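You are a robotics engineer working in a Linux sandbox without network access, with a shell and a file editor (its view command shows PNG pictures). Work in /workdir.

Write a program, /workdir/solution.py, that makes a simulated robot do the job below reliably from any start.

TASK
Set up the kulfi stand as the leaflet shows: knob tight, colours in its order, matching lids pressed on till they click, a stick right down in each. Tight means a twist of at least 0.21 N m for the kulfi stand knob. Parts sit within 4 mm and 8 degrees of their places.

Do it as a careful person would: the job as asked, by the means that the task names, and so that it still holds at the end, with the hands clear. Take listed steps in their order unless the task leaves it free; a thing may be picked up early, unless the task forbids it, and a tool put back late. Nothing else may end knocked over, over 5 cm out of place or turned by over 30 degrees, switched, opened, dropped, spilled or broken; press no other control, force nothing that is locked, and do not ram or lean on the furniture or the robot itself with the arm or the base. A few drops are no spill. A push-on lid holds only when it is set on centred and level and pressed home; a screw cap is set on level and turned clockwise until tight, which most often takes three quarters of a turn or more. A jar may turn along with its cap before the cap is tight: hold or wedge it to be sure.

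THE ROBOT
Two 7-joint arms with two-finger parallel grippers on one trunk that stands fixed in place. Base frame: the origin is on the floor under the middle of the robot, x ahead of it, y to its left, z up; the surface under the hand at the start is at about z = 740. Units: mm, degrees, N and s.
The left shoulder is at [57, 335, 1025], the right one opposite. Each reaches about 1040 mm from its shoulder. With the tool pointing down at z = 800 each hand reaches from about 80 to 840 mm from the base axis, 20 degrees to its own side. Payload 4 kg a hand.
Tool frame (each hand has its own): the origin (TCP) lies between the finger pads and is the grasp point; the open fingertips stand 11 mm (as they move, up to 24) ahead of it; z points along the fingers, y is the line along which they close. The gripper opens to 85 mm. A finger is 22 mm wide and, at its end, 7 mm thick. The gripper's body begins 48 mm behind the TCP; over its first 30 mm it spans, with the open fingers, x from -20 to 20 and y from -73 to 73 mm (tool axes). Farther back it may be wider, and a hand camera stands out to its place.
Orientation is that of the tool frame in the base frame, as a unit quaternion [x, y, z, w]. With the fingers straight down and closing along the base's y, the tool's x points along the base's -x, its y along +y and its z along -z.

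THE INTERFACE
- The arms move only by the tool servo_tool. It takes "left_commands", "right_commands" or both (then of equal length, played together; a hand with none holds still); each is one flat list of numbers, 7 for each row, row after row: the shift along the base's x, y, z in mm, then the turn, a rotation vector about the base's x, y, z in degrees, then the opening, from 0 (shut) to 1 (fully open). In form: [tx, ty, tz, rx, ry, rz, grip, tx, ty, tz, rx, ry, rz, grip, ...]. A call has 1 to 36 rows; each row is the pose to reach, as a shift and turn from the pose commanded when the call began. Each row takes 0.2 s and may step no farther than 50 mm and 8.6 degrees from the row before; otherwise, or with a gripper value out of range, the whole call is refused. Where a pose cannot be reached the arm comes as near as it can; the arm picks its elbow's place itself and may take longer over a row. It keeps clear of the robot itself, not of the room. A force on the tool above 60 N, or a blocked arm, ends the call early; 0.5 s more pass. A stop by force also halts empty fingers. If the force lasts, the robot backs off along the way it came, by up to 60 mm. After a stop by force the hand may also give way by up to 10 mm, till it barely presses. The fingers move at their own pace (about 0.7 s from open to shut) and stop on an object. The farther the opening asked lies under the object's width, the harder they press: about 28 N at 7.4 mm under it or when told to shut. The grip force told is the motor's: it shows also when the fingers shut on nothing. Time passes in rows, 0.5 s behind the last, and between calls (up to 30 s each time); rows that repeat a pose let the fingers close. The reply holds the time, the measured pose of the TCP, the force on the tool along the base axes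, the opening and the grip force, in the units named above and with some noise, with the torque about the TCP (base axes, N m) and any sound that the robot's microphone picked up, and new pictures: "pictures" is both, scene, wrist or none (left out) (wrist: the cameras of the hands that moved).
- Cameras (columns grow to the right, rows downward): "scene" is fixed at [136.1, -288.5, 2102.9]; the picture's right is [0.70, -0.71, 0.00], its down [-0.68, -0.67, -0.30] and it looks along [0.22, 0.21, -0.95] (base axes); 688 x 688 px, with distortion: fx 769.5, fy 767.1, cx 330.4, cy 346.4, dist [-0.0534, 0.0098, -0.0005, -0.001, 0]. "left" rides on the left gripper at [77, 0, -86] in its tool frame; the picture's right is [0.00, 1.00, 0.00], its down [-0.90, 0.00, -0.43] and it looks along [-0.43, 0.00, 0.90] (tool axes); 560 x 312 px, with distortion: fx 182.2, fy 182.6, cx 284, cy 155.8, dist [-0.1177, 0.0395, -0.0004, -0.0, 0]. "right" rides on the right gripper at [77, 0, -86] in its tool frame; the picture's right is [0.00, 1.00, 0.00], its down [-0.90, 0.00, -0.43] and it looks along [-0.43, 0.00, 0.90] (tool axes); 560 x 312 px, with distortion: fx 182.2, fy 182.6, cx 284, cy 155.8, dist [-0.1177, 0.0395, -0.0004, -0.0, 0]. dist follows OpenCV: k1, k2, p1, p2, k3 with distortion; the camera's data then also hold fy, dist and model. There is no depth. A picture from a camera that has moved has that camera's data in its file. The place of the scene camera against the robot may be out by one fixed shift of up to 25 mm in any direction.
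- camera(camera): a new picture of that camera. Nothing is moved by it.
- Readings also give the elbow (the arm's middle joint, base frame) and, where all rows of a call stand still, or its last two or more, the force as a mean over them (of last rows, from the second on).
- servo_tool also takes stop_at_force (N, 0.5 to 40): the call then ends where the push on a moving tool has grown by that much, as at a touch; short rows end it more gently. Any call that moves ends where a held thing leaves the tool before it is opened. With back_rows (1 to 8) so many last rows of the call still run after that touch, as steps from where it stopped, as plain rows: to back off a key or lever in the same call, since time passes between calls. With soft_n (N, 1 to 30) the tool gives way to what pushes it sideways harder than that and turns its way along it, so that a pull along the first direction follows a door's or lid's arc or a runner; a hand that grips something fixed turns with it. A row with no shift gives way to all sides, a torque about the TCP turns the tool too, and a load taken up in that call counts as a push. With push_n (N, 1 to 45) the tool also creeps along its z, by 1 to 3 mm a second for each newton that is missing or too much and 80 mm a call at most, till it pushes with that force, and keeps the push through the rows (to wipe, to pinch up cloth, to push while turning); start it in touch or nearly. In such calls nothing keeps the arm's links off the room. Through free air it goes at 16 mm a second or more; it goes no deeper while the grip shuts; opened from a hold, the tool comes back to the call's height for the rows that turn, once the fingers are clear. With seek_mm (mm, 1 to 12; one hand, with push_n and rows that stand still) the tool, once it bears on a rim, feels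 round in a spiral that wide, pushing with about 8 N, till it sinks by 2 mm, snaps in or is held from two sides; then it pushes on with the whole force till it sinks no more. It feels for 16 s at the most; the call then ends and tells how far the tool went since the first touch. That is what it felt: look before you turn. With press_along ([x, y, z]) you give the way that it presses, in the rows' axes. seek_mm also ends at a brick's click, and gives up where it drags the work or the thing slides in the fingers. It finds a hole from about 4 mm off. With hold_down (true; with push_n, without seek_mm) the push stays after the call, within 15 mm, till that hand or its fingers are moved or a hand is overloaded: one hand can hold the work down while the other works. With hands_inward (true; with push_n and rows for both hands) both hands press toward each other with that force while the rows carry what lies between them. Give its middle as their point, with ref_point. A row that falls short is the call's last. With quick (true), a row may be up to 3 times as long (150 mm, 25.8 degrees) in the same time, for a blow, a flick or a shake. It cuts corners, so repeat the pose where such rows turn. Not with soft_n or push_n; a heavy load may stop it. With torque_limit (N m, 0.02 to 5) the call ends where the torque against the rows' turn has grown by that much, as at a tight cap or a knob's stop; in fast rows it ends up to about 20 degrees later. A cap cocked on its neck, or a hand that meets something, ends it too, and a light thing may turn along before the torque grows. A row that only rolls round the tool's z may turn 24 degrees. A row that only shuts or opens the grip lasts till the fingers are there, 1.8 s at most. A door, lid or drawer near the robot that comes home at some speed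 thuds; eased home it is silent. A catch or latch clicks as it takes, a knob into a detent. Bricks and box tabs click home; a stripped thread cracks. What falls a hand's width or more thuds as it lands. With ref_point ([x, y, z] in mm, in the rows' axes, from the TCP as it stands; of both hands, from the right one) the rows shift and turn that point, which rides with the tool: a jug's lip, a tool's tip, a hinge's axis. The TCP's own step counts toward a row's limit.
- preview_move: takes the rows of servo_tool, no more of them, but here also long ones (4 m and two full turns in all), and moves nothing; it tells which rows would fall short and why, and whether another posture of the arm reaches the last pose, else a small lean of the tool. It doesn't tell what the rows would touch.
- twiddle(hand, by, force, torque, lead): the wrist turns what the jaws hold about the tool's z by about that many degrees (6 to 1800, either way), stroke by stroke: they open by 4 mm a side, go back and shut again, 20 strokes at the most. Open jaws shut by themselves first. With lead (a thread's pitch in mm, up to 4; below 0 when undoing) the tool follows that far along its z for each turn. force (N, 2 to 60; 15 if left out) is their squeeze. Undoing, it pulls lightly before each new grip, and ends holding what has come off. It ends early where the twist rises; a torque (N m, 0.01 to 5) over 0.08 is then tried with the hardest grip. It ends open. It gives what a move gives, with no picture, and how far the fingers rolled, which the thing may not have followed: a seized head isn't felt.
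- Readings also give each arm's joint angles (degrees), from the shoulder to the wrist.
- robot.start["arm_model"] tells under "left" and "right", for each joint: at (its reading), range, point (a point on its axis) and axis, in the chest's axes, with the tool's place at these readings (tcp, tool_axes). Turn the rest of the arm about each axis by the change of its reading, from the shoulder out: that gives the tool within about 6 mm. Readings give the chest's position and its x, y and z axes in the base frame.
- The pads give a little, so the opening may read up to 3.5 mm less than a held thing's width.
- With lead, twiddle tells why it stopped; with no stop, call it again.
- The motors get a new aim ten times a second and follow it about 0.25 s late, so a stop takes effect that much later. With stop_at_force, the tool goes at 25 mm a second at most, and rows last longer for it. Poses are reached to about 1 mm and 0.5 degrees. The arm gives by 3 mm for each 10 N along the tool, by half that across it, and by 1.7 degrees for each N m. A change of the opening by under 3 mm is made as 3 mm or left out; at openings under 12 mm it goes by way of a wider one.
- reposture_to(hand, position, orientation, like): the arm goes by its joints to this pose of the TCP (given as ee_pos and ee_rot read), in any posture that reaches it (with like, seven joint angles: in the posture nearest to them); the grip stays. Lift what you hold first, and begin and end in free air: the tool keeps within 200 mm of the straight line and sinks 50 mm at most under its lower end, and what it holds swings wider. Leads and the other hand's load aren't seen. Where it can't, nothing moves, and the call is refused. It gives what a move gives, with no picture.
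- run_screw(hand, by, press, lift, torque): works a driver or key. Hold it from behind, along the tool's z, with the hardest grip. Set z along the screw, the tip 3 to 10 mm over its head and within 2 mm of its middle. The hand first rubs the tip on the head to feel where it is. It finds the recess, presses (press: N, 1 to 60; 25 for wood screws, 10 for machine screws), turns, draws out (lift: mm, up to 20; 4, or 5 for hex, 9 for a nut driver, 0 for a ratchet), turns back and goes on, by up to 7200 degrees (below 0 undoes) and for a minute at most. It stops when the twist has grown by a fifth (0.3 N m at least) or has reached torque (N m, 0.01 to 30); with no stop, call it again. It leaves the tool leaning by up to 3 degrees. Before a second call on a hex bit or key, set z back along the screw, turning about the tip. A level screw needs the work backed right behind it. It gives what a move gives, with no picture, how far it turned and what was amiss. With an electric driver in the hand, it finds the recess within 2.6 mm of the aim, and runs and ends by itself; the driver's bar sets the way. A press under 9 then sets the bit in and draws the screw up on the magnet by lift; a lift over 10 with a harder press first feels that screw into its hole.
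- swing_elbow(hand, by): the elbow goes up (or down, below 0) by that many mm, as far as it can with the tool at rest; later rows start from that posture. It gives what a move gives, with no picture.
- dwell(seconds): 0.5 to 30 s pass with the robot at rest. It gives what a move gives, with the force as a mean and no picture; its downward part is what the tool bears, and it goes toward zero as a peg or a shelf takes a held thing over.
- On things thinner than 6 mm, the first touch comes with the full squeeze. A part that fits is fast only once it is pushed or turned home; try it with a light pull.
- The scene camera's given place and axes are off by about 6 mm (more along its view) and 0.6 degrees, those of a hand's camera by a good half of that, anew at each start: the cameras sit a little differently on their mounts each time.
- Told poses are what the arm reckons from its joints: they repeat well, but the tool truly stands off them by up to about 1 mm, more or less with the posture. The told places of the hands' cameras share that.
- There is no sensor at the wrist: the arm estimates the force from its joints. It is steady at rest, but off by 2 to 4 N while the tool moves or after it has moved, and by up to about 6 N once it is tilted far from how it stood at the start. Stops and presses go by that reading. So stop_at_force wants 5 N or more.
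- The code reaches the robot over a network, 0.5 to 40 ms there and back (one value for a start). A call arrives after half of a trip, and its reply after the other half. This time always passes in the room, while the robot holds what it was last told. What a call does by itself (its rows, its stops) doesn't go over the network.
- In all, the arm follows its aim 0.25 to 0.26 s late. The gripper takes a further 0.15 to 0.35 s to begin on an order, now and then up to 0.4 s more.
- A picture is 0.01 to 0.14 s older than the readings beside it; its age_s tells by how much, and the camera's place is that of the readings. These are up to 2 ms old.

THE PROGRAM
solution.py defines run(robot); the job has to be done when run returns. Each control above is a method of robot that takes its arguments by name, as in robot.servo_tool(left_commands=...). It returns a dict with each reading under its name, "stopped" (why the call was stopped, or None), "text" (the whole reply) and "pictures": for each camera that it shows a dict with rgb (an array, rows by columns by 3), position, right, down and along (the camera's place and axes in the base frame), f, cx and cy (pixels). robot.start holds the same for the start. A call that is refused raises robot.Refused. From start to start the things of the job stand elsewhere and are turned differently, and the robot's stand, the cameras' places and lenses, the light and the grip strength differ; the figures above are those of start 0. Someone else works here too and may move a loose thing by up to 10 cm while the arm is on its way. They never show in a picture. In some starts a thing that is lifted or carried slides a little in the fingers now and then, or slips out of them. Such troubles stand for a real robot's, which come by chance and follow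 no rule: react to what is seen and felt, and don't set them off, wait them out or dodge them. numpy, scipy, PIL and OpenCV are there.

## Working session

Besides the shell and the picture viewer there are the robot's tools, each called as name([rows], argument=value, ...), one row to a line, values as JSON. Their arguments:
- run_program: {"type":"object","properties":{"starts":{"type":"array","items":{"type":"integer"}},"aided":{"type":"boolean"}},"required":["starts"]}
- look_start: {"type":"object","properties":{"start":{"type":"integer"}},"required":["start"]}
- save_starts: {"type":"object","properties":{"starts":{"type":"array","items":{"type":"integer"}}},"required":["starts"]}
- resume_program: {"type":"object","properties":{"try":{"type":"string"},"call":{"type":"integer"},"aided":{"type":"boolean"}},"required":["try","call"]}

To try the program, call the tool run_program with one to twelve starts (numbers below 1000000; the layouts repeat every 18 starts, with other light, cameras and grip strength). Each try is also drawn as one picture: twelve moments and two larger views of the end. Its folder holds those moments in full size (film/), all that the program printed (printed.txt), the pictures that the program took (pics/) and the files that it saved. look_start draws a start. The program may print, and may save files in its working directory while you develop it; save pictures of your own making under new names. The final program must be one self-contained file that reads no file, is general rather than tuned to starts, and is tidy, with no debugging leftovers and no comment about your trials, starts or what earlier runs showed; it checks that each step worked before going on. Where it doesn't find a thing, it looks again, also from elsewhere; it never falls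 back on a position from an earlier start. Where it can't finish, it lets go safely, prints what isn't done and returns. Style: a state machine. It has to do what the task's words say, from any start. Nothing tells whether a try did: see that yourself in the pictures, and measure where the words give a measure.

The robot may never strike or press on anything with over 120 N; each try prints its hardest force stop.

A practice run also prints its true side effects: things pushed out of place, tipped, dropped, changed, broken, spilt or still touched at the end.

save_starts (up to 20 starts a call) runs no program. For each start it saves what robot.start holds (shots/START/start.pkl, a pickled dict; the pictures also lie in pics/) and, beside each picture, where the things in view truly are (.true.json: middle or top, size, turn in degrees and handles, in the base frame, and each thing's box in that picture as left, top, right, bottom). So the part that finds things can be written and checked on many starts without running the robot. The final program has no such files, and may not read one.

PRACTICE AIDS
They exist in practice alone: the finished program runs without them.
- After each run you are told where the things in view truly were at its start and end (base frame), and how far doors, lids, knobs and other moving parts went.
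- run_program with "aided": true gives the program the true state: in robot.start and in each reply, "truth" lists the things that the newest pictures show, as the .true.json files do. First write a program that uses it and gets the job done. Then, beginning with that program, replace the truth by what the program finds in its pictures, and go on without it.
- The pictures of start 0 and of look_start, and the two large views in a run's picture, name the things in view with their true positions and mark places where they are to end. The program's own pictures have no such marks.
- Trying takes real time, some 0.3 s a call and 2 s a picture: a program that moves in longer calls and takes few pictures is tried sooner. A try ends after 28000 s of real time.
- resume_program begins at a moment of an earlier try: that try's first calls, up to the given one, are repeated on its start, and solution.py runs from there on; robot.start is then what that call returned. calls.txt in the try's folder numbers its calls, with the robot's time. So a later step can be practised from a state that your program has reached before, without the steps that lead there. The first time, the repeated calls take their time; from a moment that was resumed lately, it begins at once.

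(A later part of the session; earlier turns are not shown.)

```bash
cd /workdir/dev; ls -la; wc -l p1.py; cat p1.py
```

```text
total 120
drwxr-xr-x 2 agent agent  4096 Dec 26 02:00 .
drwxr-xr-x 8 agent agent  4096 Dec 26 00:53 ..
-rw-r--r-- 1 agent agent  3503 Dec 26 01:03 base.py
-rw-r--r-- 1 agent agent   986 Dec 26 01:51 c1.py
-rw-r--r-- 1 agent agent  1399 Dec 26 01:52 c2.py
-rw-r--r-- 1 agent agent   511 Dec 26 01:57 c3.py
-rw-r--r-- 1 agent agent  1760 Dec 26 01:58 c4.py
-rw-r--r-- 1 agent agent   764 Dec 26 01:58 c5.py
-rw-r--r-- 1 agent agent  1622 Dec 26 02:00 c6.py
-rw-r--r-- 1 agent agent  1788 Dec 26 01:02 cal1.py
-rw-r--r-- 1 agent agent   305 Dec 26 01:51 data.py
-rw-r--r-- 1 agent agent  2215 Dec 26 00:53 e1.py
-rw-r--r-- 1 agent agent  1576 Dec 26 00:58 e2.py
-rw-r--r-- 1 agent agent  1720 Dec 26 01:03 e3.py
-rw-r--r-- 1 agent agent  1134 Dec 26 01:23 e4.py
-rw-r--r-- 1 agent agent  2501 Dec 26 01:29 e5.py
-rw-r--r-- 1 agent agent   488 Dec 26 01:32 e6.py
-rw-r--r-- 1 agent agent  2175 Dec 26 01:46 e7.py
-rw-r--r-- 1 agent agent   176 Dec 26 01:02 fixL6.npy
-rw-r--r-- 1 agent agent   176 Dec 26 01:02 fixR6.npy
-rw-r--r-- 1 agent agent  2902 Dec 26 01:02 m1.py
-rw-r--r-- 1 agent agent  1185 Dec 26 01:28 m2.py
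-rw-r--r-- 1 agent agent   543 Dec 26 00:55 mont.py
-rw-r--r-- 1 agent agent 20180 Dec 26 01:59 p1.py
-rw-r--r-- 1 agent agent   806 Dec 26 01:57 tv.py
-rw-r--r-- 1 agent agent  3353 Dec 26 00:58 vis0.py
422 p1.py
"""Sets up the kulfi stand as its leaflet shows.

A state machine runs through the leaflet's steps: plate, knob, moulds, lids, sticks. Each part is
found afresh just before it is taken, is measured in the fingers, and is checked once it is set.
Lengths are in mm, angles in degrees, forces in N, torques in N m.
"""
import itertools
import math
from dataclasses import dataclass

import cv2
import numpy as np
from scipy.spatial.transform import Rotation

# ---------------------------------------------------------------------------------------------
# The parts


@dataclass(frozen=True)
class Kind:
    name: str
    profile: tuple      # circles (height over the foot, radius) that span the shape
    width: float = 0    # between the pads
    pinch: float = 0    # height over the foot at which the pads take it
    bite: float = 0     # how far the fingertips reach past that height

    @property
    def height(self):
        return self.profile[-1][0]

    @property
    def radius(self):
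        return max(radius for _, radius in self.profile)


STAND = Kind('stand', ((8, 87.6),))
PLATE = Kind('plate', ((4, 87.9),), width=28.3, pinch=12, bite=4.5)
KNOB = Kind('knob', ((8, 15.7), (26, 15.7)), width=31.4, pinch=18, bite=8)
MOULD = Kind('mould', ((0, 13), (85, 21)), width=42, pinch=85, bite=20)
LID = Kind('lid', ((0, 24.4), (11, 24.2)), width=48.8, pinch=7, bite=4.5)
STICK = Kind('stick', ((0, 2.7), (130, 2.7)), width=5.6, pinch=118, bite=12)

TABLE = 740.0
UP = np.array([0.0, 0.0, 1.0])
UPRIGHT = Rotation.identity()
HOLE_CIRCLE, HOLE_RADIUS = 62.0, 18.3
RACK_LENGTH, RACK_WIDTH, RACK_TOP, RACK_PITCH = 240.0, 50.0, TABLE + 40, 40.0

# Hue range, and the weights of red, green and blue that bring out an edge against grey or white.
TINTS = {'pink': ((-45, 6), (1, -1, 0)),
         'green': ((62, 170), (-1, 1, 0)),
         'yellow': ((29, 58), (0.5, 0.5, -1)),
         'wood': ((6, 29), (1, -0.3, -0.7))}
COLOURS = ('pink', 'green', 'yellow')
TABLE_GREY = 110


def bearing(angle):
    """Level unit vectors at these angles."""
    angle = np.radians(angle)
    return np.stack([np.cos(angle), np.sin(angle), np.zeros_like(angle)], axis=-1)


def wrap(angle, period=360.0):
    return (angle + period / 2) % period - period / 2


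def yawed(angle):
    return Rotation.from_euler('z', angle, degrees=True)


def hull_points(profile, count=60):
    ring = bearing(np.arange(count) * 360 / count)
    return np.vstack([height * UP + radius * ring for height, radius in profile])


def tip_reach(opening):
    """How far the fingertips stand ahead of the TCP."""
    return math.sqrt(57.15 ** 2 - (opening / 2 - 4.925) ** 2) - 32.045


def finger_thickness(behind_tip):
    return np.interp(behind_tip, (0, 30, 55), (7.5, 9, 31))


# ---------------------------------------------------------------------------------------------
# Seeing


class Camera:
    """A camera's mount on its carrier (a tool, or the base), and the correction found for it."""

    def __init__(self, picture, origin=np.zeros(3), turn=UPRIGHT):
        axes = np.column_stack([picture['right'], picture['down'], picture['along']])
        self.place = turn.inv().apply(np.array(picture['position']) - origin)
        self.axes = turn.inv() * Rotation.from_matrix(axes)
        self.correct(np.zeros(6))

    def correct(self, correction):
        self.correction = correction
        self.true_place = self.place + correction[:3]
        self.true_axes = (Rotation.from_rotvec(correction[3:], degrees=True) * self.axes).as_matrix()


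class View:
    """One picture, with the geometry to project the room into it."""

    def __init__(self, picture, camera, origin=np.zeros(3), turn=UPRIGHT, opening=None):
        self.camera, self.origin, self.turn, self.opening = camera, origin, turn.as_matrix(), opening
        self.focal = np.array([picture['f'], picture.get('fy', picture['f'])])
        self.centre = np.array([picture['cx'], picture['cy']])
        self.distortion = picture.get('dist', (0, 0, 0, 0, 0))
        self.rgb = self.balance(np.asarray(picture['rgb'], np.float32))
        self.size = np.array(self.rgb.shape[1::-1])
        self.cache = {}

    @staticmethod
    def balance(rgb):
        """Scales the channels so that the commonest dull colour, the table's, is a middle grey."""
        pixels = cv2.blur(rgb, (5, 5))[::4, ::4].reshape(-1, 3)
        top, low = pixels.max(1), pixels.min(1)
        dull = pixels[(top > 50) & (top < 190) & (top - low < 0.3 * top)]
        if len(dull) < 200:
            return rgb
        level = np.median(dull.mean(1))
        cast = np.median(dull / dull.mean(1, keepdims=True), axis=0)
        return (rgb / cast * (TABLE_GREY / level)).astype(np.float32)

    @property
    def eye(self):
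        return self.origin + self.turn @ self.camera.true_place

    def project(self, points):
        local = (points - self.eye) @ (self.turn @ self.camera.true_axes)
        depth = np.maximum(local[..., 2], 1.0)
        x, y = np.clip(local[..., 0] / depth, -3, 3), np.clip(local[..., 1] / depth, -3, 3)
        k1, k2, p1, p2, k3 = self.distortion
        r2 = x * x + y * y
        radial = 1 + r2 * (k1 + r2 * (k2 + r2 * k3))
        bent = np.stack([x * radial + 2 * p1 * x * y + p2 * (r2 + 2 * x * x),
                         y * radial + p1 * (r2 + 2 * y * y) + 2 * p2 * x * y], axis=-1)
        return bent * self.focal + self.centre

    def onto_level(self, pixels, height):
        """Where the rays of these pixels meet a level plane."""
        matrix = np.array([[self.focal[0], 0, self.centre[0]], [0, self.focal[1], self.centre[1]], [0, 0, 1]])
        flat = cv2.undistortPointsIter(np.asarray(pixels, float).reshape(-1, 1, 2), matrix,
                                       np.array(self.distortion, float), None, None, (3, 30, 1e-8))[:, 0]
        rays = np.c_[flat, np.ones(len(flat))] @ (self.turn @ self.camera.true_axes).T
        return self.eye + rays * ((height - self.eye[2]) / np.minimum(rays[:, 2], -1e-3))[:, None]

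    def sees(self, points):
        """Whether the points lie in the picture and not behind the camera's own gripper."""
        pixels = self.project(points)
        seen = ((pixels > 2) & (pixels < self.size - 3)).all(-1)
        if self.opening is None:
            return seen
        eye = self.camera.true_place
        rays = (points - self.origin) @ self.turn - eye
        for face in (12, -12):
            share = (face - eye[0]) / np.minimum(rays[..., 0], -1e-3)
            across = np.abs(eye[1] + share * rays[..., 1]) - self.opening / 2
            behind = tip_reach(self.opening) - eye[2] - share * rays[..., 2]
            finger = (behind > -2) & (across > -2) & (across < finger_thickness(behind) + 4)
            seen &= ~((share < 1) & (finger | (behind > 55)))
        return seen

    def likeness(self, look):
        """An image that is about 1 or more on things of this look, and about 0 on the table."""
        if ('likeness', look) not in self.cache:
            if look in TINTS:
                hue, saturation, value = cv2.split(cv2.cvtColor(cv2.GaussianBlur(self.rgb, (0, 0), 0.7),
                                                                cv2.COLOR_RGB2HSV))
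                first, last = TINTS[look][0]
                inside = (last - first) / 2 - np.abs(wrap(hue - (first + last) / 2))
                dull = 0.2 if look == 'yellow' else 0.1
                image = (np.clip(inside / 6 + 0.5, 0, 1) * np.clip((saturation - dull) / 0.2, 0, 1)
                         * np.clip((value - 15) / 15, 0, 1))
            else:
                image = np.log((self.rgb.mean(2) + 10) / (TABLE_GREY + 10)) / (0.3 if look == 'light' else -0.3)
            self.cache['likeness', look] = image.astype(np.float32)
        return self.cache['likeness', look]

    def edge_image(self, look):
        weights = TINTS[look][1] if look in TINTS else np.full(3, 1 / 3 if look == 'light' else -1 / 3)
        return self.rgb @ np.array(weights, np.float32)


def sample(image, pixels, method=cv2.INTER_LINEAR):
    flat = pixels.reshape(-1, 2).astype(np.float32)
    padded = np.vstack([flat, np.zeros((-len(flat) % 1024 or 1024, 2), np.float32)]).reshape(-1, 1024, 2)
    values = cv2.remap(image, padded, None, method, borderMode=cv2.BORDER_REPLICATE)
    return values.ravel()[:len(flat)].reshape(pixels.shape[:-1])


def outline_match(view, profile, look, feet):
    """For each place, the shares of an upright thing's outline that are borne out and that are in view."""
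    heights, radii = np.array(profile, float).T
    ring = bearing(np.arange(24) * 15.0)
    drop = np.maximum(view.eye[2] - feet[:, None, None, 2] - heights, 1.0)
    outermost = ((((feet - view.eye) @ ring.T)[..., None] + radii) / drop).argmax(-1)
    centres = feet[:, None] + heights[outermost][..., None] * UP
    pixel = np.linalg.norm(feet - view.eye, axis=1)[:, None, None] / view.focal[0]
    band, radius = np.maximum(1.3 * pixel, 2.0), radii[outermost][..., None]
    image = view.likeness(look)
    inner = np.maximum(*(sample(image, view.project(centres + (radius - share * band) * ring)) for share in (0.4, 1)))
    outer = sample(image, view.project(centres + (radius + 1.3 * band) * ring))
    if look == 'dark':
        outer = np.maximum(outer, -outer - 1)
    seen = view.sees(centres + radius * ring)
    return np.array([(np.clip(inner - outer, -1, 1) * seen).mean(1), seen.mean(1)])


def grid(centre, half_x, half_y, step):
    xs, ys = np.meshgrid(np.arange(-half_x, half_x + 1e-6, step), np.arange(-half_y, half_y + 1e-6, step))
    return centre + np.stack([xs.ravel(), ys.ravel(), np.zeros(xs.size)], axis=1)


def search(views, profile, look, feet, count=1):
    """The places that the views agree on, as (match, foot), the best first."""
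    def match(places):
        borne_out, in_view = sum(outline_match(view, profile, look, places) for view in views)
        return borne_out / np.maximum(in_view, 0.5 + 0.25 * len(views))

    height, radius = profile[-1]
    if look in TINTS:
        probes = feet[:, None] + height * UP + 0.7 * radius * bearing(np.arange(4) * 90.0)
        votes = sum(sample(view.likeness(look), view.project(probes)).mean(1) > 0.3 for view in views)
        feet = feet[votes >= (len(views) + 2) // 3]
    found = []
    matches = match(feet) if len(feet) else np.zeros(0)
    while len(feet) and len(found) < count + 2:
        nearby = grid(feet[matches.argmax()], 4, 4, 1)
        fine = match(nearby)
        found.append((fine.max(), nearby[fine.argmax()]))
        apart = np.linalg.norm(feet - found[-1][1], axis=1) > 1.6 * radius
        feet, matches = feet[apart], matches[apart]
    return sorted(found, key=lambda entry: -entry[0])[:count]


def find_edges(view, points, look, reach):
    """Along the outline of the points' hull: (outline points, edge pixels, outward normals, count in view)."""
    pixels = view.project(points)
    corners = cv2.convexHull(pixels.astype(np.float32), returnPoints=False)[:, 0]
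    corners = np.r_[corners, corners[0]]
    sides = np.diff(pixels[corners], axis=0)
    lengths = np.linalg.norm(sides, axis=1) + 1e-9
    run = np.r_[0, np.cumsum(lengths)]
    stations = np.arange(0.5, run[-1], max(1.5, run[-1] / 150))
    side = np.searchsorted(run, stations) - 1
    share = ((stations - run[side]) / lengths[side])[:, None]
    on = points[corners[side]] * (1 - share) + points[corners[side + 1]] * share
    at = view.project(on)
    normals = sides[side][:, ::-1] * (1, -1) / lengths[side][:, None]
    normals *= np.sign(((at - pixels.mean(0)) * normals).sum(1))[:, None]
    steps = np.arange(-reach - 1, reach + 1.01, 0.25)
    across = sample(view.edge_image(look), at[:, None] + steps[:, None] * normals[:, None], cv2.INTER_CUBIC)
    fall = across[:, :-8] - across[:, 8:]
    best = fall.argmax(1)
    seen = view.sees(on)
    good = seen & (best > 0) & (best < fall.shape[1] - 1) & (fall.max(1) > 10)
    rows, best = np.flatnonzero(good), best[good]
    before, peak, after = (fall[rows, best + k] for k in (-1, 0, 1))
    offsets = steps[4:][best] + 0.125 * (before - after) / (before - 2 * peak + after - 1e-6)
    return on[good], at[good] + offsets[:, None] * normals[good], normals[good], seen.sum()


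def solve(misfit, values, spreads, tolerance):
    """Robust least squares on a misfit in pixels; each value is held to zero by its spread."""
    free = np.flatnonzero(spreads)
    stiffness = 1 / spreads[free] ** 2
    for _ in range(6):
        residual = misfit(values)
        slopes = np.column_stack([(misfit(values + 0.01 * np.eye(len(values))[k]) - residual) / 0.01 for k in free])
        weighted = slopes.T / (1 + (residual / tolerance) ** 2)
        values = values.copy()
        values[free] -= np.linalg.solve(weighted @ slopes + np.diag(stiffness),
                                        weighted @ residual + stiffness * values[free])
    return values, misfit(values)


@dataclass
class Fit:
    place: np.ndarray
    turn: Rotation
    support: float      # share of the outline in view that lies on an edge
    growth: float       # pixels by which the outline looks wider than the model


def fit_outline(views, points, look, place, turn=UPRIGHT, shift=(20, 20, 0), tilt=(0, 0, 0), reach=4.0,
                frame=UPRIGHT, camera=None):
    """Lays a convex body on the edges in the views.

    shift and tilt tell how freely it moves along and about the frame's axes. A camera that is
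    named has its mount corrected along with it.
    """
    spreads = np.r_[shift, tilt, 0.4, (4, 4, 4, 0.45, 0.45, 0.45) if camera else np.zeros(6)]
    values = np.r_[np.zeros(7), camera.correction if camera else np.zeros(6)]

    def pose(trial):
        if camera:
            camera.correct(trial[7:])
        return place + frame.apply(trial[:3]), Rotation.from_rotvec(frame.apply(trial[3:6]), degrees=True) * turn

    def misfit(trial):
        at, turned = pose(trial)
        return np.concatenate([((view.project(at + body @ turned.as_matrix().T) - pixels) * normals).sum(1) + trial[6]
                               for view, body, pixels, normals in edges])

    for span in (reach, max(reach / 2, 2.0), 2.0):
        at, turned = pose(values)
        edges, in_view = [], 0
        for view in views:
            on, pixels, normals, count = find_edges(view, at + turned.apply(points), look, span)
            edges.append((view, (on - at) @ turned.as_matrix(), pixels, normals))
            in_view += count
        if sum(len(entry[1]) for entry in edges) < 12:
            return Fit(place, turn, 0.0, 0.0)
        values, residual = solve(misfit, values, spreads, span / 4)
    return Fit(*pose(values), np.sum(np.abs(residual) < 0.8) / in_view, values[6])


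def pattern_yaw(views, centre, circles):
    """The turn, within a sixth of a circle, of six like rings (height, radius) round the centre."""
    yaws = np.arange(0, 60, 0.5)
    ring = bearing(np.arange(24) * 15.0)
    middles = centre * (1, 1, 0) + HOLE_CIRCLE * bearing(yaws[:, None, None] + 60 * np.arange(6)[:, None])
    strength = np.zeros(len(yaws))
    for view, (height, radius) in itertools.product(views, circles):
        band = 0.8 * np.linalg.norm(centre - view.eye) / view.focal[0]
        inner, outer = (sample(view.likeness('light'), view.project(middles + height * UP + (radius + side) * ring))
                        for side in (-band, band))
        seen = view.sees(middles + height * UP + radius * ring)
        strength += (np.tanh(np.abs(inner - outer) * 1.5) * seen).sum((1, 2)) / np.maximum(seen.sum((1, 2)), 24)
    offsets = wrap(yaws - yaws[strength.argmax()], 60)
    weights = np.maximum(strength - 0.3 * strength.max() - 0.7 * np.median(strength), 0) * (np.abs(offsets) < 8) + 1e-9
    return yaws[strength.argmax()] + offsets @ weights / weights.sum()


def find_discs(views, feet):
    """The stand and the plate, told apart by the plate's holes: {kind: foot}."""
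    ring = HOLE_CIRCLE * bearing(np.arange(72) * 5.0) + 5 * UP
    discs = {}
    for match, foot in search(views, STAND.profile, 'light', feet, count=2):
        if match < 0.5:
            continue
        light = np.concatenate([sample(view.likeness('light'), view.project(foot + ring))[view.sees(foot + ring)]
                                - sample(view.likeness('light'), view.project(foot + ring * (1.37, 1.37, 1))).mean()
                                for view in views])
        discs.setdefault(PLATE if np.mean(light < -1) > 0.33 else STAND, foot)
    return discs


def align(view, seen_at, true_at):
    """Corrects a fixed camera so that what it saw at some places falls on their true places."""
    pixels = view.project(np.array(seen_at))

    def misfit(correction):
        view.camera.correct(correction)
        return (view.project(np.array(true_at)) - pixels).ravel() * 3

    solve(misfit, view.camera.correction, np.array([20, 20, 15, 0.5, 0.5, 0.5]), 100)


RACK_FACE = np.array([(x * RACK_LENGTH / 2, y * RACK_WIDTH / 2, 0) for x in (-1, 1) for y in (-1, 1)])


def find_rack(views, centre):
    """The top face of the stick rack, as a Fit; None if it is not seen."""
    step, half = 3, 690
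    places = grid(centre * (1, 1, 0) + RACK_TOP * UP, half, half, step)
    seen = [view.sees(places) for view in views]
    lit = [view.likeness('wood') * np.clip(view.likeness('light') + 1.7, 0, 1) for view in views]
    wood = sum(sample(image, view.project(places)) * mask for view, image, mask in zip(views, lit, seen))
    wood = (wood / np.maximum(sum(seen), 1)).reshape(2 * half // step + 1, -1).astype(np.float32)
    patch = grid(np.zeros(3), 150, 150, step)
    best = (0.0, None, None)
    for yaw in range(0, 180, 4):
        beyond = (np.abs(yawed(-yaw).apply(patch)[:, :2]) - (RACK_LENGTH / 2, RACK_WIDTH / 2)).max(1)
        face, border = beyond < 0, (beyond > 0) & (beyond < 20)
        kernel = (face / face.sum() - border / border.sum()).reshape(101, 101).astype(np.float32)
        match = cv2.filter2D(wood, -1, kernel, borderType=cv2.BORDER_CONSTANT)
        best = max(best, (float(match.max()), int(match.argmax()), yaw), key=lambda entry: entry[0])
    if best[0] < 0.35:
        return None
    return fit_outline(views, RACK_FACE, 'wood', places[best[1]], yawed(best[2]), tilt=(0, 0, 5), reach=5)


def read_leaflet(view):
    """The colours of the leaflet's view from above, clockwise from the far left; None if not legible."""
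    spots = []
    for colour in COLOURS:
        _, _, stats, middles = cv2.connectedComponentsWithStats((view.likeness(colour) > 0.6).astype(np.uint8))
        spots += [(colour, middle, area) for (_, _, width, height, area), middle in zip(stats[1:], middles[1:])
                  if 15 < area < 900 and area > 0.5 * width * height]
    if len(spots) < 6:
        return None
    places = view.onto_level([middle for _, middle, _ in spots], TABLE)[:, :2]
    areas = np.array([area for _, _, area in spots])
    best = (0.12, None)
    for first, second in itertools.permutations(range(len(spots)), 2):
        side = places[second] - places[first]
        if not 12 < np.linalg.norm(side) < 48:
            continue
        for third in np.flatnonzero(np.linalg.norm(places - places[second], axis=1) < 48):
            next_side = places[third] - places[second]
            size = side[1] * next_side[0] - side[0] * next_side[1]
            if size < 0.5 * np.linalg.norm(side) * np.linalg.norm(next_side) + 1:
                continue
            corners = places[first] + np.cumsum([0 * side, side, next_side, next_side - side, -side, -next_side], axis=0)
            distances = np.linalg.norm(corners[:, None] - places, axis=2)
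            ring = distances.argmin(1)
            error = distances.min(1).mean() / math.sqrt(size)
            if error < best[0] and areas[ring].max() < 2.5 * areas[ring].min():
                best = (error, ring)
    if best[1] is None:
        return None
    ring = best[1]
    offsets = places[ring] - places[ring].mean(0)
    rightmost = np.argmin(offsets[:, 1] / np.linalg.norm(offsets, axis=1))
    order = tuple(spots[k][0] for k in np.roll(ring, 2 - rightmost))
    return order if all(order.count(colour) == 2 for colour in COLOURS) else None
```

```bash
cd /workdir/dev; cat base.py; echo -------; cat e7.py; echo ------; cat tv.py; echo -----; cat data.py; ls ../runs
```

```text
import math, pickle
import numpy as np, cv2
from scipy.spatial.transform import Rotation as Rot

def att(heading=0.0, lean=0.0):
    return Rot.from_euler('z', heading, degrees=True) * Rot.from_euler('y', -lean, degrees=True) * Rot.from_quat([1, 0, 0, 0])
DOWN = att()
class Bot:
    def __init__(s, robot):
        s.r = robot; s.last = robot.start; s.n = 0
        s.grip = {h: min(1.0, robot.start[h + '_gripper_width'] / 85.0) if robot.start[h + '_gripper_force'] < 5 else 0.0 for h in ('left', 'right')}
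        s.shots = []
    def pos(s, h): return np.array(s.last[h + '_ee_pos'], float)
    def rot(s, h): return Rot.from_quat(s.last[h + '_ee_rot'])
    def show(s, h, tag=''):
        l = s.last
        print(tag, 't=%.1f' % l['time'], h[0], l[h + '_ee_pos'], 'ypr', np.round((s.rot(h) * DOWN.inv()).as_euler('ZYX', degrees=True), 1), 'F', l[h + '_ft_force'], 'M', l[h + '_moment'], 'w', l[h + '_gripper_width'], 'gf', l[h + '_gripper_force'], 'stop', l['stopped'], {k: v for k, v in l.items() if not k.startswith(('left_', 'right_', 'chest', 'pictures', 'text', 'time', 'stopped', 'truth', 'arm_model')) and 'joints allow' not in k})
    def truth(s, name):
        return [t for t in s.last['truth'] if name in t['name']]
    def rows(s, h, rows, **kw):
        s.last = s.r.servo_tool(**{h + '_commands': [float(v) for r in rows for v in r]}, **kw)
        s.grip[h] = rows[-1][6]
        return s.last
    def go(s, h, p=None, R=None, g=None, step=40.0, turn=8.0, hold=0, **kw):
        for _ in range(4):
            d = np.zeros(3) if p is None else np.array(p, float) - s.pos(h)
            rv = np.zeros(3) if R is None else (R * s.rot(h).inv()).as_rotvec(degrees=True)
            g = s.grip[h] if g is None else g
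            n = max(1, math.ceil(np.linalg.norm(d) / step), math.ceil(np.linalg.norm(rv) / turn))
            rows = [list(d * k / n) + list(rv * k / n) + [g] for k in range(1, n + 1)]
            rows += [rows[-1]] * hold
            s.rows(h, rows[:36], **kw)
            if len(rows) <= 36 or s.last['stopped']: break
        return s.last
    def rel(s, h, d, n=1, hold=0, **kw):
        rows = [list(np.array(d) * k / n) + [0, 0, 0, s.grip[h]] for k in range(1, n + 1)]
        return s.rows(h, rows + [rows[-1]] * hold, **kw)
    def setgrip(s, h, w):
        return s.rows(h, [[0] * 6 + [min(1, w / 85.0)]])
    def pic(s, c, tag=''):
        r = s.r.camera(camera=c)
        p = r['pictures'][c]
        s.shots.append(dict(tag=tag, cam=c, pic=p, read={k: v for k, v in s.last.items() if k != 'pictures'}))
        return p
    def save(s, name='shots.pkl'):
        pickle.dump(s.shots, open(name, 'wb'))
    def home(s, h):
        sg = 1 if h == 'left' else -1
        s.last = s.r.reposture_to(hand=h, position=[380, sg * 520, 1020], orientation=list(att(sg * 30).as_quat()), like=[-sg * 30, 20, 0, 95, 0, 70, 0])
        s.show(h, 'home'); print(s.last[h + '_joint angles'])
    def hl(s, h):
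        y, p, _ = (s.rot(h) * DOWN.inv()).as_euler('ZYX', degrees=True)
        return y, -p
    def to(s, h, p, hd=None, lean=0, g=None, fine=False, **kw):
        y, l = s.hl(h)
        hd = y if hd is None else hd
        if abs(hd - y) > 150:
            s.go(h, (s.pos(h) + p) / 2, att((y + hd) / 2, (l + lean) / 2), g)
        s.go(h, p, att(hd, lean), g, **kw)
        for _ in range(3 if fine else 0):
            if np.linalg.norm(s.pos(h) - p) < .3 and (s.rot(h) * att(hd, lean).inv()).magnitude() < .004: break
            s.go(h, p, att(hd, lean), g)
-------
def run(robot):
    b = Bot(robot)
    b.show = lambda *a: None
    for h in ('left', 'right'):
        sg = 1 if h == 'left' else -1
        b.last = robot.reposture_to(hand=h, position=[380, sg * 560, 1020], orientation=list(att(sg * 30).as_quat()), like=[-sg * 30, 20, 0, 95, 0, 70, 0])
    b.pic('scene', 'park'); tr = robot.camera(camera='scene')
    T = list(tr['truth'] if 'truth' in tr else b.last['truth'])
    pick = lambda n: [t['centre'] for t in T if t['name'] == n]
    S = pick('kulfi stand')[0]
    b.shots[-1]['truth'] = T
    def above(h, P, z, tag, lean=0):
        sg = 1 if h == 'left' else -1
        az = math.degrees(math.atan2(P[1] - sg * 335, P[0] - 57))
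        R = att(az, lean); off = R.apply([77, 0, -86])
        b.to(h, np.array([P[0] - off[0], P[1] - off[1], z]), az, lean); b.pic(h, tag)
        return az
    for h, sg in (('left', 1), ('right', -1)):
        az = math.degrees(math.atan2(S[1] - sg * 335, S[0] - 57))
        b.to(h, np.array([480, sg * 330, 1080.]), sg * 0, 22); b.pic(h, 'survey')
        b.to(h, np.array([480, sg * 60, 1080.]), sg * 0, 22); b.pic(h, 'survey')
        for dh, z, back, lean in ((0, 980, 20, 20), (95, 915, 30, 0), (0, 915, 70, 0), (-95, 915, 30, 0)):
            hd = az + dh; e = np.array([math.cos(math.radians(hd)), math.sin(math.radians(hd)), 0])
            b.to(h, np.array([S[0], S[1], z]) - back * e - (60 * e if lean else 0), hd, lean); b.pic(h, 'cal')
        b.to(h, b.pos(h) + [0, 0, 20], az)
        if h == 'left':
            above(h, pick('kulfi stand knob')[0], 905, 'knob')
            above(h, pick('holed kulfi plate')[0], 905, 'plate')
            for P in pick('filled kulfi mould')[:2]: above(h, P, 905, 'mould')
            b.to(h, np.array([380, 560, 1020.]), 30)
        else:
            above(h, pick('kulfi stand knob')[0], 905, 'knob')
            for P in pick('kulfi mould lid')[:1]: above(h, P, 905, 'lid')
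            st = np.array(pick('kulfi stick')); above(h, st.mean(0), 950, 'rack', 15)
            P = st[1]; az = math.degrees(math.atan2(P[1] + 335, P[0] - 57))
            b.to(h, np.array([P[0], P[1], 920.]), az, 15, g=24 / 85); b.pic(h, 'stick')
    b.save()
------
from p1 import *
from data import sets
import time
np.set_printoptions(precision=2,suppress=True,linewidth=200)
def mkviews(S):
    cams={}; out=[]
    for s in S:
        c=s['cam']
        if c=='scene': args=()
        else: args=(np.array(s['read'][c+'_ee_pos']),Rotation.from_quat(s['read'][c+'_ee_rot']))
        if c not in cams: cams[c]=Camera(s['pic'],*args)
        v=View(s['pic'],cams[c],*args,opening=None if c=='scene' else s['read'][c+'_gripper_width']); v.tag=s['tag']; v.cam=c; v.raw=s['pic']['rgb']; out.append(v)
    return cams,out
def calib(cams,V,st):
    o={}
    for h in ('left','right'):
        f=fit_outline([v for v in V if v.cam==h and v.tag=='cal'],hull_points(STAND.profile),'light',np.array([st[0],st[1],TABLE]),shift=(20,20,1),reach=8,camera=cams[h]); o[h]=f
    return o
-----
import pickle,glob,re
def sets():
    for f in sorted(glob.glob('/workdir/runs/01[01]_start*/shots.pkl'),key=lambda f:int(re.findall(r'start(\d+)',f)[0])):
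        S=pickle.load(open(f,'rb')); T=S[0]['truth']
        yield int(re.findall(r'start(\d+)',f)[0]),S,lambda n,T=T:[t for t in T if t['name']==n]
002_start6
003_start6
004_start6
005_start6
006_start6
007_start6
008_start6
009_start6
010_start0
010_start1
010_start2
010_start3
011_start10
011_start11
011_start12
011_start13
011_start14
011_start16
011_start17
011_start4
011_start5
011_start7
011_start8
011_start9
```

View /workdir/start0/pics/000_scene.png

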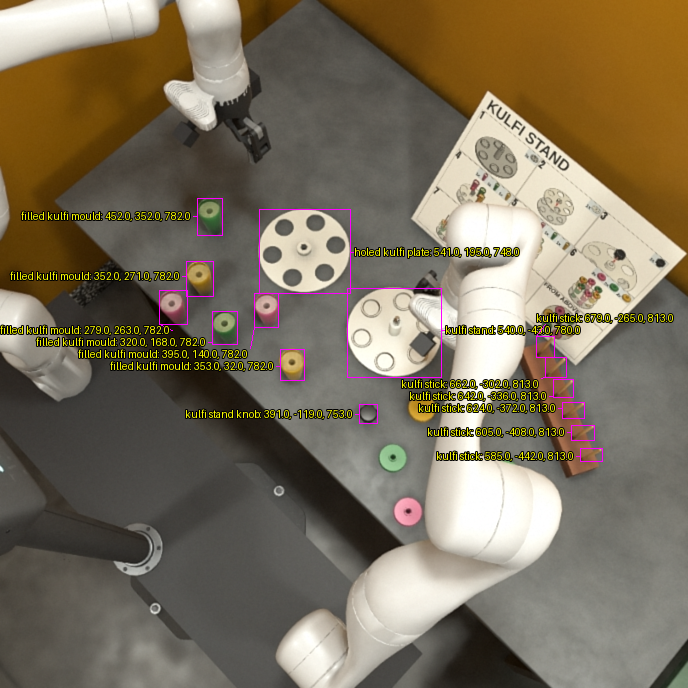

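```bash
cd /workdir/dev; cat c4.py; echo ------; cat c6.py; echo -----; cat e3.py; echo ----; cat e4.py; echo -----; cat e5.py; ls ../runs/011_start4 ../runs/011_start4/pics | head -80; cat ../runs/011_start4/calls.txt | head -20
```

```text
from tv import *
import sys
for k,S,T in sets():
    if k<4: continue
    cams,V=mkviews(S); st=T('kulfi stand')[0]; t=time.time()
    sc=V[0]
    d=find_discs([sc],grid(np.array([550,100,TABLE]),300,450,5))
    e=lambda p,n:min((np.array(p[:2])-t['centre'][:2] for t in T(n)),key=np.linalg.norm)
    o=calib(cams,V,st['centre'])
    SV=[v for v in V if v.tag=='survey']
    d2=find_discs(SV,grid(np.array([550,100,TABLE]),300,450,5))
    a=[fit_outline([sc],hull_points(K.profile),'light',d[K]).place for K in (STAND,PLATE)]
    b=[fit_outline(SV,hull_points(K.profile),'light',d2[K]).place for K in (STAND,PLATE)]
    align(sc,a,b)
    print(k,'scene',e(d[STAND],'kulfi stand'),e(d[PLATE],'holed kulfi plate'),'hand',e(b[0],'kulfi stand'),e(b[1],'holed kulfi plate'),sc.camera.correction,'%.1fs'%(time.time()-t))
    W=SV+[sc]; G=grid(b[0]*(1,0,1),300,620,4)
    for K,n in((MOULD,'filled kulfi mould'),(LID,'kulfi mould lid')):
        s=''
        for c in COLOURS:
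            r=search(W,K.profile,c,G,3)
            s+=' %s '%c[0]+' '.join('%.2f'%m+('(%.0f)'%np.linalg.norm(e(p,n)) if K is MOULD else '') for m,p in r)
        print('   ',K.name,s)
    G=G[(np.linalg.norm(G-b[0],axis=1)>100)&(np.linalg.norm(G-b[1],axis=1)>100)]
    r=search(W,KNOB.profile,'dark',G,4); print('    knob',' '.join('%.2f(%.0f)'%(m,np.linalg.norm(e(p,'kulfi stand knob'))) for m,p in r),'%.1fs'%(time.time()-t))
    f=find_rack(W,b[0]); ss=T('kulfi stick'); print('    rack',f.place[:2]-np.mean([s['centre'][:2] for s in ss],0),'%.1f'%wrap(f.turn.as_rotvec(degrees=True)[2]-ss[0]['yaw'],180),'%.2f %.2f'%(f.support,f.growth),'%.1fs'%(time.time()-t),
      'leaflet',[(v.tag[:2],''.join(c[0] for c in r)) for v in V for r in [read_leaflet(v)] if r],'%.1fs'%(time.time()-t))
------
from tv import *
N={'knob':(KNOB,'kulfi stand knob'),'mould':(MOULD,'filled kulfi mould'),'lid':(LID,'kulfi mould lid'),'plate':(PLATE,'holed kulfi plate')}
for k,S,T in sets():
    if k<4: continue
    cams,V=mkviews(S); st=T('kulfi stand')[0]; o=calib(cams,V,st['centre'])
    W=[v for v in V if v.tag=='survey']
    G=grid(o['left'].place*(1,0,1),300,620,4)
    for n in('kulfi stand','holed kulfi plate'): G=G[np.linalg.norm(G[:,:2]-T(n)[0]['centre'][:2],axis=1)>100]
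    print(k,[(round(m,2),(p-o['left'].place*(1,0,1))[:2].round()) for m,p in search(W,KNOB.profile,'dark',G,3)])
    s=''
    for v in V:
        if v.tag in N:
            K,n=N[v.tag]; t=min(T(n),key=lambda t:np.linalg.norm(t['centre'][:2]-v.eye[:2])); c=np.array([*t['centre'][:2],TABLE])
            looks={'knob':['dark'],'plate':['light']}.get(v.tag,COLOURS)
            G=grid(c,120,120,3); G=G[np.linalg.norm(G[:,:2]-st['centre'][:2],axis=1)>100]
            r=sorted([(m,p,l) for l in looks for m,p in search([v],K.profile,l,G,2)],key=lambda e:np.linalg.norm(e[1]-c))
            m,p,l=r[0]; f=fit_outline([v],hull_points(K.profile),l,p)
            s+='\n   %s %s m%.2f/%.2f sup %.2f g %.2f '%(v.tag,v.cam[0],m,max([e[0] for e in r[1:]]+[0]),f.support,f.growth)+str(f.place[:2]-c[:2])
            if K is PLATE: s+=' yaw %.1f'%wrap(pattern_yaw([v],f.place,((744,18.3),))-t['yaw'],60)
            if K in(MOULD,LID):
                K2=LID if K is MOULD else MOULD; m,p=search([v],K2.profile,l,grid(c,20,20,3),1)[0]; f=fit_outline([v],hull_points(K2.profile),l,p); s+=' | other m%.2f sup %.2f g %.2f'%(m,f.support,f.growth)
    print(s[1:])
-----
def run(robot):
    b = Bot(robot)
    b.home('left'); b.home('right')
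    P = [612.7, 226.1]; S = [561.65, -73.9]
    h = 'left'
    b.to(h, P + [880], 0, g=55/85)
    b.to(h, P + [772], 0, fine=True); b.show(h, 'at plate')
    b.setgrip(h, 0); b.show(h, 'grip'); b.pic(h, 'plate held')
    b.to(h, P + [900], 0); b.show(h, 'lift'); b.pic(h, 'plate held')
    hd = -94 + 135.55 - 60
    b.to(h, S + [900], hd); b.pic(h, 'plate over')
    b.to(h, S + [858], hd, fine=True); b.show(h, 'over'); b.pic(h, 'plate over')
    b.rel(h, [0, 0, -40], n=8, stop_at_force=8); b.show(h, 'down'); b.pic(h, 'plate on')
    print(b.truth('plate'), b.truth('stand'))
    b.setgrip(h, 50); b.show(h, 'open')
    b.to(h, S + [900], hd); b.pic(h, 'plate done'); b.pic('scene')
    print(b.truth('plate'), b.truth('stand'))
    b.to(h, [380, 520, 1020], 30)
    h = 'right'; K = [419, -92.5]
    b.to(h, K + [900], 30, g=50/85); b.pic(h, 'knob')
    b.to(h, K + [800], 30); b.pic(h, 'knob')
    b.to(h, K + [774], 30, fine=True); b.pic(h, 'knob')
    b.setgrip(h, 0); b.show(h, 'grip'); b.pic(h, 'knob held')
    b.to(h, K + [900], 30); b.show(h, 'lift'); b.pic(h, 'knob held')
    b.to(h, S + [900], 30); b.pic(h, 'knob over')
    b.to(h, S + [862], 30, fine=True); b.show(h, 'over'); b.pic(h, 'knob over')
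    print(b.truth('knob'), b.truth('stand'))
    b.rel(h, [0, 0, -24], n=8, stop_at_force=6); b.show(h, 'down'); b.pic(h, 'knob on')
    print(b.truth('knob'), b.truth('stand'))
    for i in range(4):
        b.last = robot.twiddle(hand=h, by=720, force=20, torque=0.3, lead=1.25); b.show(h, 'twiddle'); b.pic(h, 'knob on')
        print(b.truth('knob'), b.truth('stand'))
    b.to(h, S + [900]); b.pic(h, 'knob done')
    b.save()
----
import time
def run(robot):
    b = Bot(robot); h = 'right'; S = [561.65, -73.9]
    T0 = time.time()
    def tr():
        print('   wall %.1f' % (time.time() - T0), b.last[h + '_joint angles'], [(t['name'][-5:], t['centre'], t['yaw'], t['foot_top_z'][0]) for t in b.last['truth'] if 'stand' in t['name']])
    def roll(a, step=24, dz=0, **kw):
        n = math.ceil(abs(a) / step)
        b.rows(h, [[0, 0, dz * k / n, 0, 0, a * k / n, b.grip[h]] for k in range(1, n + 1)], **kw); b.show(h, 'roll %d' % a); tr()
    def back(a, up, press):
        n = math.ceil(abs(a) / 24); o = 41 / 85
        b.rows(h, [[0, 0, up, 0, 0, 0, 0], [0, 0, up, 0, 0, 0, o]] + [[0, 0, up, 0, 0, a * k / n, o] for k in range(1, n + 1)] + [[0, 0, up, 0, 0, a, 0], [0, 0, up - press, 0, 0, a, 0]]); b.show(h, 'back'); tr()
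    b.rel(h, [0, 0, -4]); b.show(h)
    roll(-140, dz=-140/360*1.25)
    for i in range(7):
        back(270, 4, 4)
        roll(-270, dz=-270/360*1.25)
    back(270, 4, 8)
    roll(-110, step=10, torque_limit=.45)
    for i in range(12):
        roll(-10, step=3)
        if abs(b.last[h + '_moment'][2]) > 1.2: break
    b.pic(h)
-----
import time
def run(robot):
    b = Bot(robot); S = np.array([561.65, -73.9])
    T0 = time.time()
    def tr(c):
        print('   wall %.1f' % (time.time() - T0), [(t['name'][-5:], t['centre'], t['yaw'], t['tilt'], t['foot_top_z']) for t in b.last['truth'] if np.hypot(t['centre'][0] - c[0], t['centre'][1] - c[1]) < 70])
    h = 'right'
    b.setgrip(h, 50); b.to(h, list(S) + [950]); b.to(h, [420, -400, 980], 0)
    H = list(S + 62 * np.array([math.cos(math.radians(26)), math.sin(math.radians(26))]))
    h = 'left'; M = [567.7, 60.0]
    b.to(h, M + [900], 0, g=60/85); b.pic(h, 'mould')
    b.to(h, M + [826], 0); b.setgrip(h, 0); b.show(h, 'grip'); b.pic(h, 'mould held')
    b.to(h, M + [930], 0); b.show(h, 'lift'); b.pic(h, 'mould held')
    b.to(h, H + [930], -64); b.to(h, H + [895], -64); b.pic(h, 'mould over'); tr(H)
    b.rel(h, [0, 0, -65], n=10, stop_at_force=6); b.show(h, 'down'); b.pic(h, 'mould in'); tr(H)
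    b.setgrip(h, 54); b.to(h, H + [900], -64); b.pic(h, 'mould done'); tr(H)
    b.to(h, [380, 520, 1020], 30)
    h = 'right'; L = [444.8, -291.3]
    b.to(h, L + [830], 0, g=64/85); b.pic(h, 'lid')
    b.to(h, L + [764], 0); b.setgrip(h, 0); b.show(h, 'grip'); b.pic(h, 'lid held')
    b.to(h, L + [900], 0); b.pic(h, 'lid held')
    b.to(h, H + [900], 116); b.pic(h, 'lid over'); b.to(h, H + [868], 116, fine=True); b.pic(h, 'lid over'); tr(H)
    b.rel(h, [0, 0, -24], n=8, stop_at_force=5); b.show(h, 'touch'); tr(H)
    for i in range(6):
        b.rel(h, [0, 0, -2], n=1); b.show(h, 'press'); tr(H)
        if 'heard' in b.last or b.last[h + '_ft_force'][2] > 35: break
    b.pic(h, 'lid on')
    b.rel(h, [0, 0, b.last[h + '_ft_force'][2] * .3]); b.show(h, 'unload')
    b.setgrip(h, 60); b.to(h, H + [900], 116); b.pic(h, 'lid done'); tr(H)
    K = [696.5, -296.5]
    b.to(h, K + [920], 16, g=24/85); b.pic(h, 'stick')
    b.to(h, K + [879], 16); b.pic(h, 'stick'); b.setgrip(h, 0); b.show(h, 'grip'); b.pic(h, 'stick held')
    b.to(h, K + [1000], 16); b.show(h, 'lift'); b.pic(h, 'stick held')
    b.to(h, H + [1000], 16); b.pic(h, 'stick over'); b.to(h, H + [980], 16, fine=True); b.pic(h, 'stick over'); tr(H)
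    b.rel(h, [0, 0, -105], n=20, stop_at_force=6); b.show(h, 'down'); b.pic(h, 'stick in'); tr(H)
    for i in range(4):
        b.rel(h, [0, 0, -2], n=1); b.show(h, 'press'); tr(H)
    b.rel(h, [0, 0, b.last[h + '_ft_force'][2] * .3]); b.show(h, 'unload')
    b.setgrip(h, 24); b.to(h, H + [950], 16); b.pic(h, 'stick done'); tr(H)
    b.save()
../runs/011_start4:
calls.txt
film
film.png
pics
printed.txt
shots.pkl
solution.py

../runs/011_start4/pics:
000_left.json
000_left.png
000_right.json
000_right.png
000_scene.json
000_scene.png
005_scene.json
005_scene.png
006_scene.json
006_scene.png
008_left.json
008_left.png
010_left.json
010_left.png
013_left.json
013_left.png
015_left.json
015_left.png
018_left.json
018_left.png
020_left.json
020_left.png
024_left.json
024_left.png
026_left.json
026_left.png
029_left.json
029_left.png
031_left.json
031_left.png
035_right.json
035_right.png
037_right.json
037_right.png
039_right.json
039_right.png
042_right.json
042_right.png
044_right.json
044_right.png
047_right.json
047_right.png
050_right.json
050_right.png
053_right.json
053_right.png
055_right.json
055_right.png
057_right.json
057_right.png
1 7.6 s reposture_to
2 14.6 s reposture_to
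3 14.7 s camera
4 14.7 s camera
5 17.3 s servo_tool
6 17.4 s camera
7 19.3 s servo_tool
8 19.3 s camera
9 20.6 s servo_tool
10 20.6 s camera
11 24.5 s servo_tool
12 24.5 s camera
13 27.4 s servo_tool
14 27.4 s camera
15 30.3 s servo_tool
16 30.3 s camera
17 33.4 s servo_tool
18 35.3 s servo_tool
19 35.3 s camera
20 37.8 s servo_tool
```

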